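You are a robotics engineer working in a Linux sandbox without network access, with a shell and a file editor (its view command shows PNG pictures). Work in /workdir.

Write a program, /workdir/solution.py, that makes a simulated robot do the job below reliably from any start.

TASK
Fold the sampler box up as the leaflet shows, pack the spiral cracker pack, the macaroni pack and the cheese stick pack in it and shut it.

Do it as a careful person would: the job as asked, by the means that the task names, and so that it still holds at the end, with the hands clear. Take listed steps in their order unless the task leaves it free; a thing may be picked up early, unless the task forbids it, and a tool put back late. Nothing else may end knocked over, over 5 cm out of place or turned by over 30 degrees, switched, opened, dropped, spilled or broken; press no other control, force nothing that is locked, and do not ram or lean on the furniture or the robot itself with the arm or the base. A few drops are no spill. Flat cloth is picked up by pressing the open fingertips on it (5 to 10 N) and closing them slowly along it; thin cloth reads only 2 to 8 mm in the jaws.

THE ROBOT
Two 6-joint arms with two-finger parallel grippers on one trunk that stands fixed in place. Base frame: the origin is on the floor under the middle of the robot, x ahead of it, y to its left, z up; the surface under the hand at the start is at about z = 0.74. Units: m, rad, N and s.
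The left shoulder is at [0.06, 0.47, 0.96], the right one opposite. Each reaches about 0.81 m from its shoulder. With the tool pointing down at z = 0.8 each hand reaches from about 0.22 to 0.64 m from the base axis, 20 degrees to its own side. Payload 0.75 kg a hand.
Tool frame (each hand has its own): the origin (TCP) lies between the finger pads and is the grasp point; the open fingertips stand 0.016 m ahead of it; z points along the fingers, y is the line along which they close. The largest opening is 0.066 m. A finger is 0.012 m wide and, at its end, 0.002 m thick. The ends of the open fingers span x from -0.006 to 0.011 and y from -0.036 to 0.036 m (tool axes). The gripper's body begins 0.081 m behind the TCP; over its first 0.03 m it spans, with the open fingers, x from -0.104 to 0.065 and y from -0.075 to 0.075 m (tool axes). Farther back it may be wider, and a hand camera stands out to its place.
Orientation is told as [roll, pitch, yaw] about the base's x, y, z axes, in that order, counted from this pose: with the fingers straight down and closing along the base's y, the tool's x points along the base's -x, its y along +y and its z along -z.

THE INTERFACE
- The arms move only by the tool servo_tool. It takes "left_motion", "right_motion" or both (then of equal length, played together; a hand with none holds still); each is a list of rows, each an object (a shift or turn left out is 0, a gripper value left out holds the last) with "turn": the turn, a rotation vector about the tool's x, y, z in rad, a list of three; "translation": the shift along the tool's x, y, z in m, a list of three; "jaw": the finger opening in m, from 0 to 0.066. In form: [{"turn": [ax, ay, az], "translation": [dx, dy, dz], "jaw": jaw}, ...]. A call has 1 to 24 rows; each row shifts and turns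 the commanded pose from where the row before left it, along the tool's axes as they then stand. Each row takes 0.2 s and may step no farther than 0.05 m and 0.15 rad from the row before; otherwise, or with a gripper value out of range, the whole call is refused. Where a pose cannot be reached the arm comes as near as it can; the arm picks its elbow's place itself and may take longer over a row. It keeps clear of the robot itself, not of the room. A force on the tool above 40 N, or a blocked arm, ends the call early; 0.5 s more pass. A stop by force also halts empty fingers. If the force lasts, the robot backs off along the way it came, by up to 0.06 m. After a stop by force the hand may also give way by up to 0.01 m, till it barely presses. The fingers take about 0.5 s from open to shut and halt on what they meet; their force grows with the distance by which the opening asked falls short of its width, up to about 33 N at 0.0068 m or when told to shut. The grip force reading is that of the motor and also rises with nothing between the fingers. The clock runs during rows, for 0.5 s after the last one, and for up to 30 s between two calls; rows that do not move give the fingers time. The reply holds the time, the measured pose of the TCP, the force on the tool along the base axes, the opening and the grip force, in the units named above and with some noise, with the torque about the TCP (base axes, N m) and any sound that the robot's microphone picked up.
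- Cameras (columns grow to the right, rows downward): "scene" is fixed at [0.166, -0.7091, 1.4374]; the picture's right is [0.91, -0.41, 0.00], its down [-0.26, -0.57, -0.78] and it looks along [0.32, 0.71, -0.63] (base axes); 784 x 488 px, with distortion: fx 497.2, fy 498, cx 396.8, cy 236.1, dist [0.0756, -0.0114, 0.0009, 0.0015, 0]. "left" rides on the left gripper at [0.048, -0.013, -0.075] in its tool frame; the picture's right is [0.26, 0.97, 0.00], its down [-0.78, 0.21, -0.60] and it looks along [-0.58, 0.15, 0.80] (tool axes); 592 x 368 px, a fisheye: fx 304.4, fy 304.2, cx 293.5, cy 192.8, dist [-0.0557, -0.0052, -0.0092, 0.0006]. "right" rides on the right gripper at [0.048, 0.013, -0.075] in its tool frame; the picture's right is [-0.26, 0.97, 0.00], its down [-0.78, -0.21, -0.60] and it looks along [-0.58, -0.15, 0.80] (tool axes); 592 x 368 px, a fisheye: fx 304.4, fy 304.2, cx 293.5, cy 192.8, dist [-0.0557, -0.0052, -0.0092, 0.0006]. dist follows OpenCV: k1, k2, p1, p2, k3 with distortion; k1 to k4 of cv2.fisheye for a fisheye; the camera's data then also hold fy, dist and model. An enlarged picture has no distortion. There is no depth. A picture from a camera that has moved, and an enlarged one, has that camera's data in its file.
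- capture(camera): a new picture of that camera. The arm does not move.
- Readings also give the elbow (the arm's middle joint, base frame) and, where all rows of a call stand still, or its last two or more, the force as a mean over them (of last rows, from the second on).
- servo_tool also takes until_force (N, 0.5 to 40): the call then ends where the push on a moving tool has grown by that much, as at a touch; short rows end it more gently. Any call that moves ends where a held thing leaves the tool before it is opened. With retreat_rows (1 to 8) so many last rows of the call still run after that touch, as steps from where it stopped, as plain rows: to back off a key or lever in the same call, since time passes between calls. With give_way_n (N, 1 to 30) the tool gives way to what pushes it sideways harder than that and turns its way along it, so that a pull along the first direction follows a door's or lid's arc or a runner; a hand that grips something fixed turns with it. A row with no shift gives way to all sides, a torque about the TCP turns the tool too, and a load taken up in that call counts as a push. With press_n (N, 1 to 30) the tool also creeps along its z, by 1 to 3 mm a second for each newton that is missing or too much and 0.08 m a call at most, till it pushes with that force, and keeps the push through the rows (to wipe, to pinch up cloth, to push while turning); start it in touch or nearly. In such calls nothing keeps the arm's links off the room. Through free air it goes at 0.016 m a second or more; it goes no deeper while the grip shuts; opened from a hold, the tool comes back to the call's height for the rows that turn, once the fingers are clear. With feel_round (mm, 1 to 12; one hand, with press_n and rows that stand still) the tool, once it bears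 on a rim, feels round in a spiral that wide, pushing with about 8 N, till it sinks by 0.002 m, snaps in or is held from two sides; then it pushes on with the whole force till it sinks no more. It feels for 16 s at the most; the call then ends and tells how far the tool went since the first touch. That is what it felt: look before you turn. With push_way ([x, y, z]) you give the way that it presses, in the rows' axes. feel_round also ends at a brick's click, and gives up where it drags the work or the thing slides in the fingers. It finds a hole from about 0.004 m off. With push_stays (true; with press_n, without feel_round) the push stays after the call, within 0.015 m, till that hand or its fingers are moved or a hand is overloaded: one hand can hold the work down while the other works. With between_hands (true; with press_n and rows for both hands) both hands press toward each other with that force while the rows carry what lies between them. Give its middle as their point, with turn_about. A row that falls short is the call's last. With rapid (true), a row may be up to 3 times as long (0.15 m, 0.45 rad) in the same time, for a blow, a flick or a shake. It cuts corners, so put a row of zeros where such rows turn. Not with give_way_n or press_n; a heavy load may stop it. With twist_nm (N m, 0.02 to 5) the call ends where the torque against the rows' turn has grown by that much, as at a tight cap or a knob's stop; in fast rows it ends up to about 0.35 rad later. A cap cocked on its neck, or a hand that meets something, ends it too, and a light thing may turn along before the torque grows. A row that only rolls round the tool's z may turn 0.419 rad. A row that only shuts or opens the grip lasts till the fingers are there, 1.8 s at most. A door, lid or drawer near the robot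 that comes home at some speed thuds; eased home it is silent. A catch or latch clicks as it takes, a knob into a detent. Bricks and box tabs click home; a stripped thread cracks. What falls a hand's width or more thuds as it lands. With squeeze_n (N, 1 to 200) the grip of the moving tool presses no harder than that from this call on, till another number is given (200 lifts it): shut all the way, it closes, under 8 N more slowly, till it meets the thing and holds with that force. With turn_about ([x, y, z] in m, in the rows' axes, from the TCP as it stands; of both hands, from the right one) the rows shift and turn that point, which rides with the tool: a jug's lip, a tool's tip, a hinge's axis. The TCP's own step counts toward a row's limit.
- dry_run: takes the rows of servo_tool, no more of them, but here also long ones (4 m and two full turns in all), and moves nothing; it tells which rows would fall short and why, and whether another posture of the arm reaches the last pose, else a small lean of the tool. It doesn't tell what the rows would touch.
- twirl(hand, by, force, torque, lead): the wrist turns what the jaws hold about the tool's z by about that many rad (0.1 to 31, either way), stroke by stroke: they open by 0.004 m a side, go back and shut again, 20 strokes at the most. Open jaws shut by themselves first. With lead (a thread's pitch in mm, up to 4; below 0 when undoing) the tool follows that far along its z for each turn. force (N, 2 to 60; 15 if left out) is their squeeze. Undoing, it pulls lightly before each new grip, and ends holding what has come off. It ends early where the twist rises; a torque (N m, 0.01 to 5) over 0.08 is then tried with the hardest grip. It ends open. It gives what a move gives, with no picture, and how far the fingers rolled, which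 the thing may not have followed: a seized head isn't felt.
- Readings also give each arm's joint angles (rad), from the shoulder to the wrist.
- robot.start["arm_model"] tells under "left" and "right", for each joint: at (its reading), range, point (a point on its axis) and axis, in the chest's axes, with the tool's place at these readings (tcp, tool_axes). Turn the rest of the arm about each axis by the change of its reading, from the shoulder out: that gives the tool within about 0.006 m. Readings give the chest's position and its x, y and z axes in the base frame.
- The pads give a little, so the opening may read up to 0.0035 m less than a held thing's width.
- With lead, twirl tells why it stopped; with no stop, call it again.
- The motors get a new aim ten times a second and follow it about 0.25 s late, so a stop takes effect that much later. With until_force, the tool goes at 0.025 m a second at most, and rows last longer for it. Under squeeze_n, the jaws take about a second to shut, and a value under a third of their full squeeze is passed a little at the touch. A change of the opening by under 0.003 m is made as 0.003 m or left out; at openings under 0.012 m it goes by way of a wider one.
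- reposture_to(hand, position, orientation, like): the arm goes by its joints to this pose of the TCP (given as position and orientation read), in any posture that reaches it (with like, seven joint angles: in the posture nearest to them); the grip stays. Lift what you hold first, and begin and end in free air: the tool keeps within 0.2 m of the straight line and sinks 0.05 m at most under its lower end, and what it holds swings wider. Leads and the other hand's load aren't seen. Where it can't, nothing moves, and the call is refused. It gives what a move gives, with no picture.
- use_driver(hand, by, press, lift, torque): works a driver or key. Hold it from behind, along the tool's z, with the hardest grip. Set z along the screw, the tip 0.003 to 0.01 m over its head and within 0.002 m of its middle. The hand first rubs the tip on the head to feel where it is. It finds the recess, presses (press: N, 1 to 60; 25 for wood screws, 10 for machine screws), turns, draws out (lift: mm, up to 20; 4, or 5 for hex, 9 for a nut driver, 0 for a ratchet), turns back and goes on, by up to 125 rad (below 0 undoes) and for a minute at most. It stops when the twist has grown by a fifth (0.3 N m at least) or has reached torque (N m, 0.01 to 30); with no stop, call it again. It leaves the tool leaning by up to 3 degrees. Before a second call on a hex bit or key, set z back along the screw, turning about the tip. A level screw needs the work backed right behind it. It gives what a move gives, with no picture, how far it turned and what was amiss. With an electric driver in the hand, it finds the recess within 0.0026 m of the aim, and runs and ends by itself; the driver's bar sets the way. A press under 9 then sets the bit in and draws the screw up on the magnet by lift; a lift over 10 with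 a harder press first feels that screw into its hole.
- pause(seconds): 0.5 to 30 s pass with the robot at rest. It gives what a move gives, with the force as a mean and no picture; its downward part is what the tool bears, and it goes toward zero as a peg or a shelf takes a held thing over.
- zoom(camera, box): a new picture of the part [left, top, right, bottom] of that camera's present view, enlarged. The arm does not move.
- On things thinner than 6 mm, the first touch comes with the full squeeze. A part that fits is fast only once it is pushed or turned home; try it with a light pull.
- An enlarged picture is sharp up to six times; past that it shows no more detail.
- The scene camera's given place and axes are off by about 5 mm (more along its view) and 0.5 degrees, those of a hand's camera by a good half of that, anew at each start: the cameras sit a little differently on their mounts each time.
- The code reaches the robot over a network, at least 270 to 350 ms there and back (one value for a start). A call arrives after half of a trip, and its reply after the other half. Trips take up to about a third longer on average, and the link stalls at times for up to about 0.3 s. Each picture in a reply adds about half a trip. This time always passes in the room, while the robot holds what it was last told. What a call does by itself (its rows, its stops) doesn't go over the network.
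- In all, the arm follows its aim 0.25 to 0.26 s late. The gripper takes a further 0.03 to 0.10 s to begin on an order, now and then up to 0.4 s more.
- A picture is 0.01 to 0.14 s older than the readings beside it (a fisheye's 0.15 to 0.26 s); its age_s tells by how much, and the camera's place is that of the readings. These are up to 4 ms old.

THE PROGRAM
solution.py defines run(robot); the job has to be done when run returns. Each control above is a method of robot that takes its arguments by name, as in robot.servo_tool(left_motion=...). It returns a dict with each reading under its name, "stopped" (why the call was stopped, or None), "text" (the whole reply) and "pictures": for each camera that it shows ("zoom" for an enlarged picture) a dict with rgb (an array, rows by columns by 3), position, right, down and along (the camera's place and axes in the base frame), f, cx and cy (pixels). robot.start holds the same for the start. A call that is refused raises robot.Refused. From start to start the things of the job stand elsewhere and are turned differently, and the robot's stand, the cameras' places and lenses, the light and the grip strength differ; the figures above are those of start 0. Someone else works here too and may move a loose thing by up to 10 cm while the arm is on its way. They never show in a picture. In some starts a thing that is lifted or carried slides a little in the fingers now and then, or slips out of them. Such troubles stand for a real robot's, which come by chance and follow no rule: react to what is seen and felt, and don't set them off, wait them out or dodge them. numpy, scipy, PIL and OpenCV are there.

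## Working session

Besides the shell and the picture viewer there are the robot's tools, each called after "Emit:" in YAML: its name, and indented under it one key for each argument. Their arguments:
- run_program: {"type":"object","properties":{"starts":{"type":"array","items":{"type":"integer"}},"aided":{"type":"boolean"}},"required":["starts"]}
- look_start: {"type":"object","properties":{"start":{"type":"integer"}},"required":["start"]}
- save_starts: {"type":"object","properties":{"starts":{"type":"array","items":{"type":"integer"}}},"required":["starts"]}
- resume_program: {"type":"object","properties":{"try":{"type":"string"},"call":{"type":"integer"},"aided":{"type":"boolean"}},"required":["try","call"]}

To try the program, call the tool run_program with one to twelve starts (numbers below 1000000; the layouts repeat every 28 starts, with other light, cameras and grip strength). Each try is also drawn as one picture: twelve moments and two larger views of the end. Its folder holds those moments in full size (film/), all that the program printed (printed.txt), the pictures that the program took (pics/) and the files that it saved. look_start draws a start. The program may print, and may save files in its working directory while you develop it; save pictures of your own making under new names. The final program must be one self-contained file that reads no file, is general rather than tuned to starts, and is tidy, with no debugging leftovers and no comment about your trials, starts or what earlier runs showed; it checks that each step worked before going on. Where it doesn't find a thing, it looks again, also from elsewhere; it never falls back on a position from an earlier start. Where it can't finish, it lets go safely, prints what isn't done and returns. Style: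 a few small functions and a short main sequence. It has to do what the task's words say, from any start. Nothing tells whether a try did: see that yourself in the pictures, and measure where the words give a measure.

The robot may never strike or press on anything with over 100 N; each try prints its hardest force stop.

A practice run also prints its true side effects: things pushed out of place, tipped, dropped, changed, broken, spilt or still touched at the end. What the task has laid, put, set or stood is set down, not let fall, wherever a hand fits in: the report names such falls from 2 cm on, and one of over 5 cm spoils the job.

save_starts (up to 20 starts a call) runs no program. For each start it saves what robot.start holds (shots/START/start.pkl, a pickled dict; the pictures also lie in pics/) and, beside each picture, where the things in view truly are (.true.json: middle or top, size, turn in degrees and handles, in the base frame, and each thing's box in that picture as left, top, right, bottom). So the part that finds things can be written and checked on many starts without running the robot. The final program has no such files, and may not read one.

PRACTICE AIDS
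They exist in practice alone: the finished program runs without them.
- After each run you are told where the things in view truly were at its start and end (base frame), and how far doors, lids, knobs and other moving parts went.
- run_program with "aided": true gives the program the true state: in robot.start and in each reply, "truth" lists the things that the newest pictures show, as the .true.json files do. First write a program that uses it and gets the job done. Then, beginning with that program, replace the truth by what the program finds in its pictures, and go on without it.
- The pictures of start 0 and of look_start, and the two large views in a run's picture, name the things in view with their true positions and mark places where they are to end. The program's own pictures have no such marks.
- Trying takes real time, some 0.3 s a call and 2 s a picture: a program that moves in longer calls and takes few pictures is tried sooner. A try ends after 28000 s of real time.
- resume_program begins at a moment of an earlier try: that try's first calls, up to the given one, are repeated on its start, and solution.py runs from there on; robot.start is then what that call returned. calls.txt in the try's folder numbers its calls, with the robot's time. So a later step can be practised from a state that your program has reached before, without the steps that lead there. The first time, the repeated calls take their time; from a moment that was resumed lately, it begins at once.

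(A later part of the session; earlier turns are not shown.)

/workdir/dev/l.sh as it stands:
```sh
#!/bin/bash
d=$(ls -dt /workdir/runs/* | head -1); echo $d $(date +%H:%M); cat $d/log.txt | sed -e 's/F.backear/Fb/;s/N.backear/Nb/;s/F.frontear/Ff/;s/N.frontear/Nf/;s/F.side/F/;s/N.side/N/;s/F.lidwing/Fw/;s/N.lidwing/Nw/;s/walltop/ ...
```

```bash
cd /workdir; dev/l.sh 190 70 | grep -vE " (down|shut|beside) " | sed -e 's/[FN][bf]=\(89\|9[0-9]\) //g;s/ [FN]=\(89\|90\)//g;s/front=\(89\|90\) //;s/inner=9[0-3] //;s/top=8[6-9]//'
```

```text
/workdir/runs/044_start13 19:11
199 over w=0.0361 g=0.5 [49.3 51.4 51.3] [49.2 84.8 37.5] [-5 4 6] front=91 top=16 ([0.396, 0.051], -180.0) 
200 squeeze w=0.0125 g=23.7 [50.3 68.8 29.6] [50.3 81.3 29.4] [-6 4 10] inner=129 top=38 ([0.396, 0.051], -180.0) 
206 press w=0.0 g=23.4 [-54.1 76.8 55.5] [-54.1 76.8 55.5] [1 1 16] back=-1 inner=120 top=59 ([0.396, 0.05], 180.0) 
207 light w=0.0091 g=9.7 [50.2 72.8 21.7] [50.2 81.9 21.6] [4 -3 13] inner=103 top=78 ([0.396, 0.05], 180.0) 
TEXT ['heard: click, click']
208 press w=0.0 g=22.3 [-54.2 76.6 53.6] [-54.2 76.6 53.6] [2 2 24] back=-1 inner=99 top=81 ([0.396, 0.05], 180.0) 
210 home w=0.0 g=23.0 [-54.2 76.4 51.9] [-54.2 76.4 51.9] [-1 -4 27]  ([0.396, 0.05], 180.0) 
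214 off w=0.066 g=0.1 [57.8 44.4 111.3] [57.3 110.4 109.9] [-1 0 -3]  ([0.397, 0.052], 180.0) 
220 hold t=501 | l [-0.6 -39. 3.4] c[-12 15 -30] F[-1 3 24] |  ([0.397, 0.052, 0.741], 180.0) 
SAVED front at call 220
228 roll w=0.0278 g=0.0 [75.9 -226.3 1.9] [101.5 -226.2 12.8] [-5 0 25] Fw=6  ([0.397, 0.052], 180.0) 
229 open w=0.0655 g=0.1 [62.8 -227.8 15.7] [123.1 -227.7 41.3] [1 2 -3] Fw=6  ([0.397, 0.052], 180.0) 
233 roll w=0.0455 g=6.6 [76.9 -225.3 2.7] [118.4 -225.5 21.4] [8 7 15] Fw=36  ([0.397, 0.052], 180.0) 
234 open w=0.0655 g=0.2 [72.5 -226.9 18.8] [132.4 -227.7 45.4] [0 1 -4] Fw=14  ([0.397, 0.051], 179.0) 
UNREACHABLE right [0.4879 -0.1738 0.7553] 0.0042 [0.71 0.62 1.83 -0.88 0.26 3.01]
238 roll w=0.0398 g=7.8 [80.2 -226.9 3.4] [114.5 -226.1 23.6] [10 7 13] Fw=48  ([0.397, 0.051], 179.0) 
UNREACHABLE right [0.4907 -0.1753 0.7535] 0.005 [0.71 0.63 1.82 -0.91 0.25 3.01]
239 open w=0.066 g=0.2 [75.9 -228.8 18.4] [132.5 -227.8 52.4] [2 4 -3] Fw=22  ([0.397, 0.051], 179.0) 
242 up w=0.066 g=0.1 [21.5 -225.7 28.3] [87.5 -226. 28.4] [9 5 -2] Fw=82  ([0.396, 0.051], 179.0) 
244 top 174 F=13 w=0.066 g=0.0 [-18.8 -227.8 13.2] [46.8 -227.5 6.1] [5 1 7] Fw=172  ([0.396, 0.051], 179.0) 
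246 back w=0.066 g=0.1 [26. -226.1 70.7] [92. -225.9 70.2] [0 0 -4] Fw=102  ([0.396, 0.051], 179.0) 
254 roll w=0.0484 g=9.2 [-118.3 -228.1 21.9] [-74.4 -228. 1.6] [-6 -8 28] Nw=33  ([0.396, 0.051], 179.0) 
255 open w=0.066 g=0.1 [-129.9 -226.3 48.8] [-69.9 -225.6 21.2] [3 2 -4] Nw=11  ([0.396, 0.051], 179.0) 
263 roll w=0.0437 g=7.5 [-113.6 -225.9 24.8] [-76.1 -225.6 2.3] [-6 -7 27] Nw=50  ([0.396, 0.051], 179.0) 
264 open w=0.0658 g=0.1 [-126.2 -220.8 54.4] [-69.7 -219.8 20.7] [4 3 -4] Nw=21  ([0.396, 0.051], 179.0) 
267 up w=0.066 g=1.4 [-87.5 -221.2 29.7] [-21.5 -220.5 29.4] [-7 -4 3] Nw=82  ([0.396, 0.051], 179.0) 
269 top 147 F=13 w=0.066 g=1.0 [-56.6 -224.2 19. ] [9.2 -224.2 23.7] [-6 0 5] Fw=102 Nw=145 ([0.396, 0.051], 179.0) 
271 back w=0.0658 g=0.0 [-92.1 -221.3 75.3] [-26.3 -220.9 75.4] [0 0 -3] Nw=86  ([0.397, 0.051], 179.0) 
SAVED wings at call 271
277 roll w=0.0463 g=8.8 [-1.2 -320.7 21.1] [-0.9 -278.4 2.2] [-3 -3 26] Fw=102 flap=30  ([0.397, 0.051], 179.0) 
278 open w=0.066 g=0.1 [-3.3 -334.4 44.7] [-2.9 -274.3 17.4] [0 2 -3] Fw=102 flap=10  ([0.397, 0.051], 179.0) 
282 roll w=0.0429 g=6.0 [-1.8 -318.8 23.6] [-1.7 -281.9 1.8] [-3 -4 27] Fw=102 flap=46 Nw=86 ([0.397, 0.051], 179.0) 
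283 open w=0.066 g=0.0 [-3.9 -335. 49.5] [-3.8 -278.5 15.6] [4 4 -4] flap=19 Nw=86  ([0.397, 0.051], 179.0) 
285 up w=0.066 g=0.2 [2.8 -290.1 29.3] [2.9 -224.1 29.3] [-3 -6 2] Fw=102 flap=83 Nw=86 ([0.397, 0.051], 179.0) 
287 top 174 F=13 w=0.0658 g=0.2 [1.3 -256.8 5.2] [1.1 -191.1 9.4] [4 1 18] Fw=102 flap=172 Nw=86 ([0.397, 0.051], 179.0) 
289 back w=0.066 g=0.1 [-0.8 -293.4 71.8] [-0.9 -227.4 71.9] [1 0 -3] Fw=102 flap=103  ([0.397, 0.051], 179.0) 
SAVED flap at call 289
```

```bash
cd /workdir && ls dev && wc -l dev/core.py && cat dev/b.sh dev/l.sh
```

```text
L.py
b.sh
col.py
core.py
e1.py
e2.py
e3.py
fake.py
l.sh
lib0.py
lib1.py
m.py
rect.py
t1.py
t10.py
t11.py
t2.py
t3.py
t4.py
t5.py
t6.py
t7.py
t8.py
t9.py
470 dev/core.py
#!/bin/bash
cd /workdir; cat dev/core.py "$@" > solution.py
#!/bin/bash
d=$(ls -dt /workdir/runs/* | head -1); echo $d $(date +%H:%M); cat $d/log.txt | sed -e 's/F.backear/Fb/;s/N.backear/Nb/;s/F.frontear/Ff/;s/N.frontear/Nf/;s/F.side/F/;s/N.side/N/;s/F.lidwing/Fw/;s/N.lidwing/Nw/;s/walltop/top/;s/lidflap/flap/;s/  */ /g;s/\[ /[/g' | grep -E "${3:-.}" | cut -c1-${1:-220} | tail -${2:-80}
```

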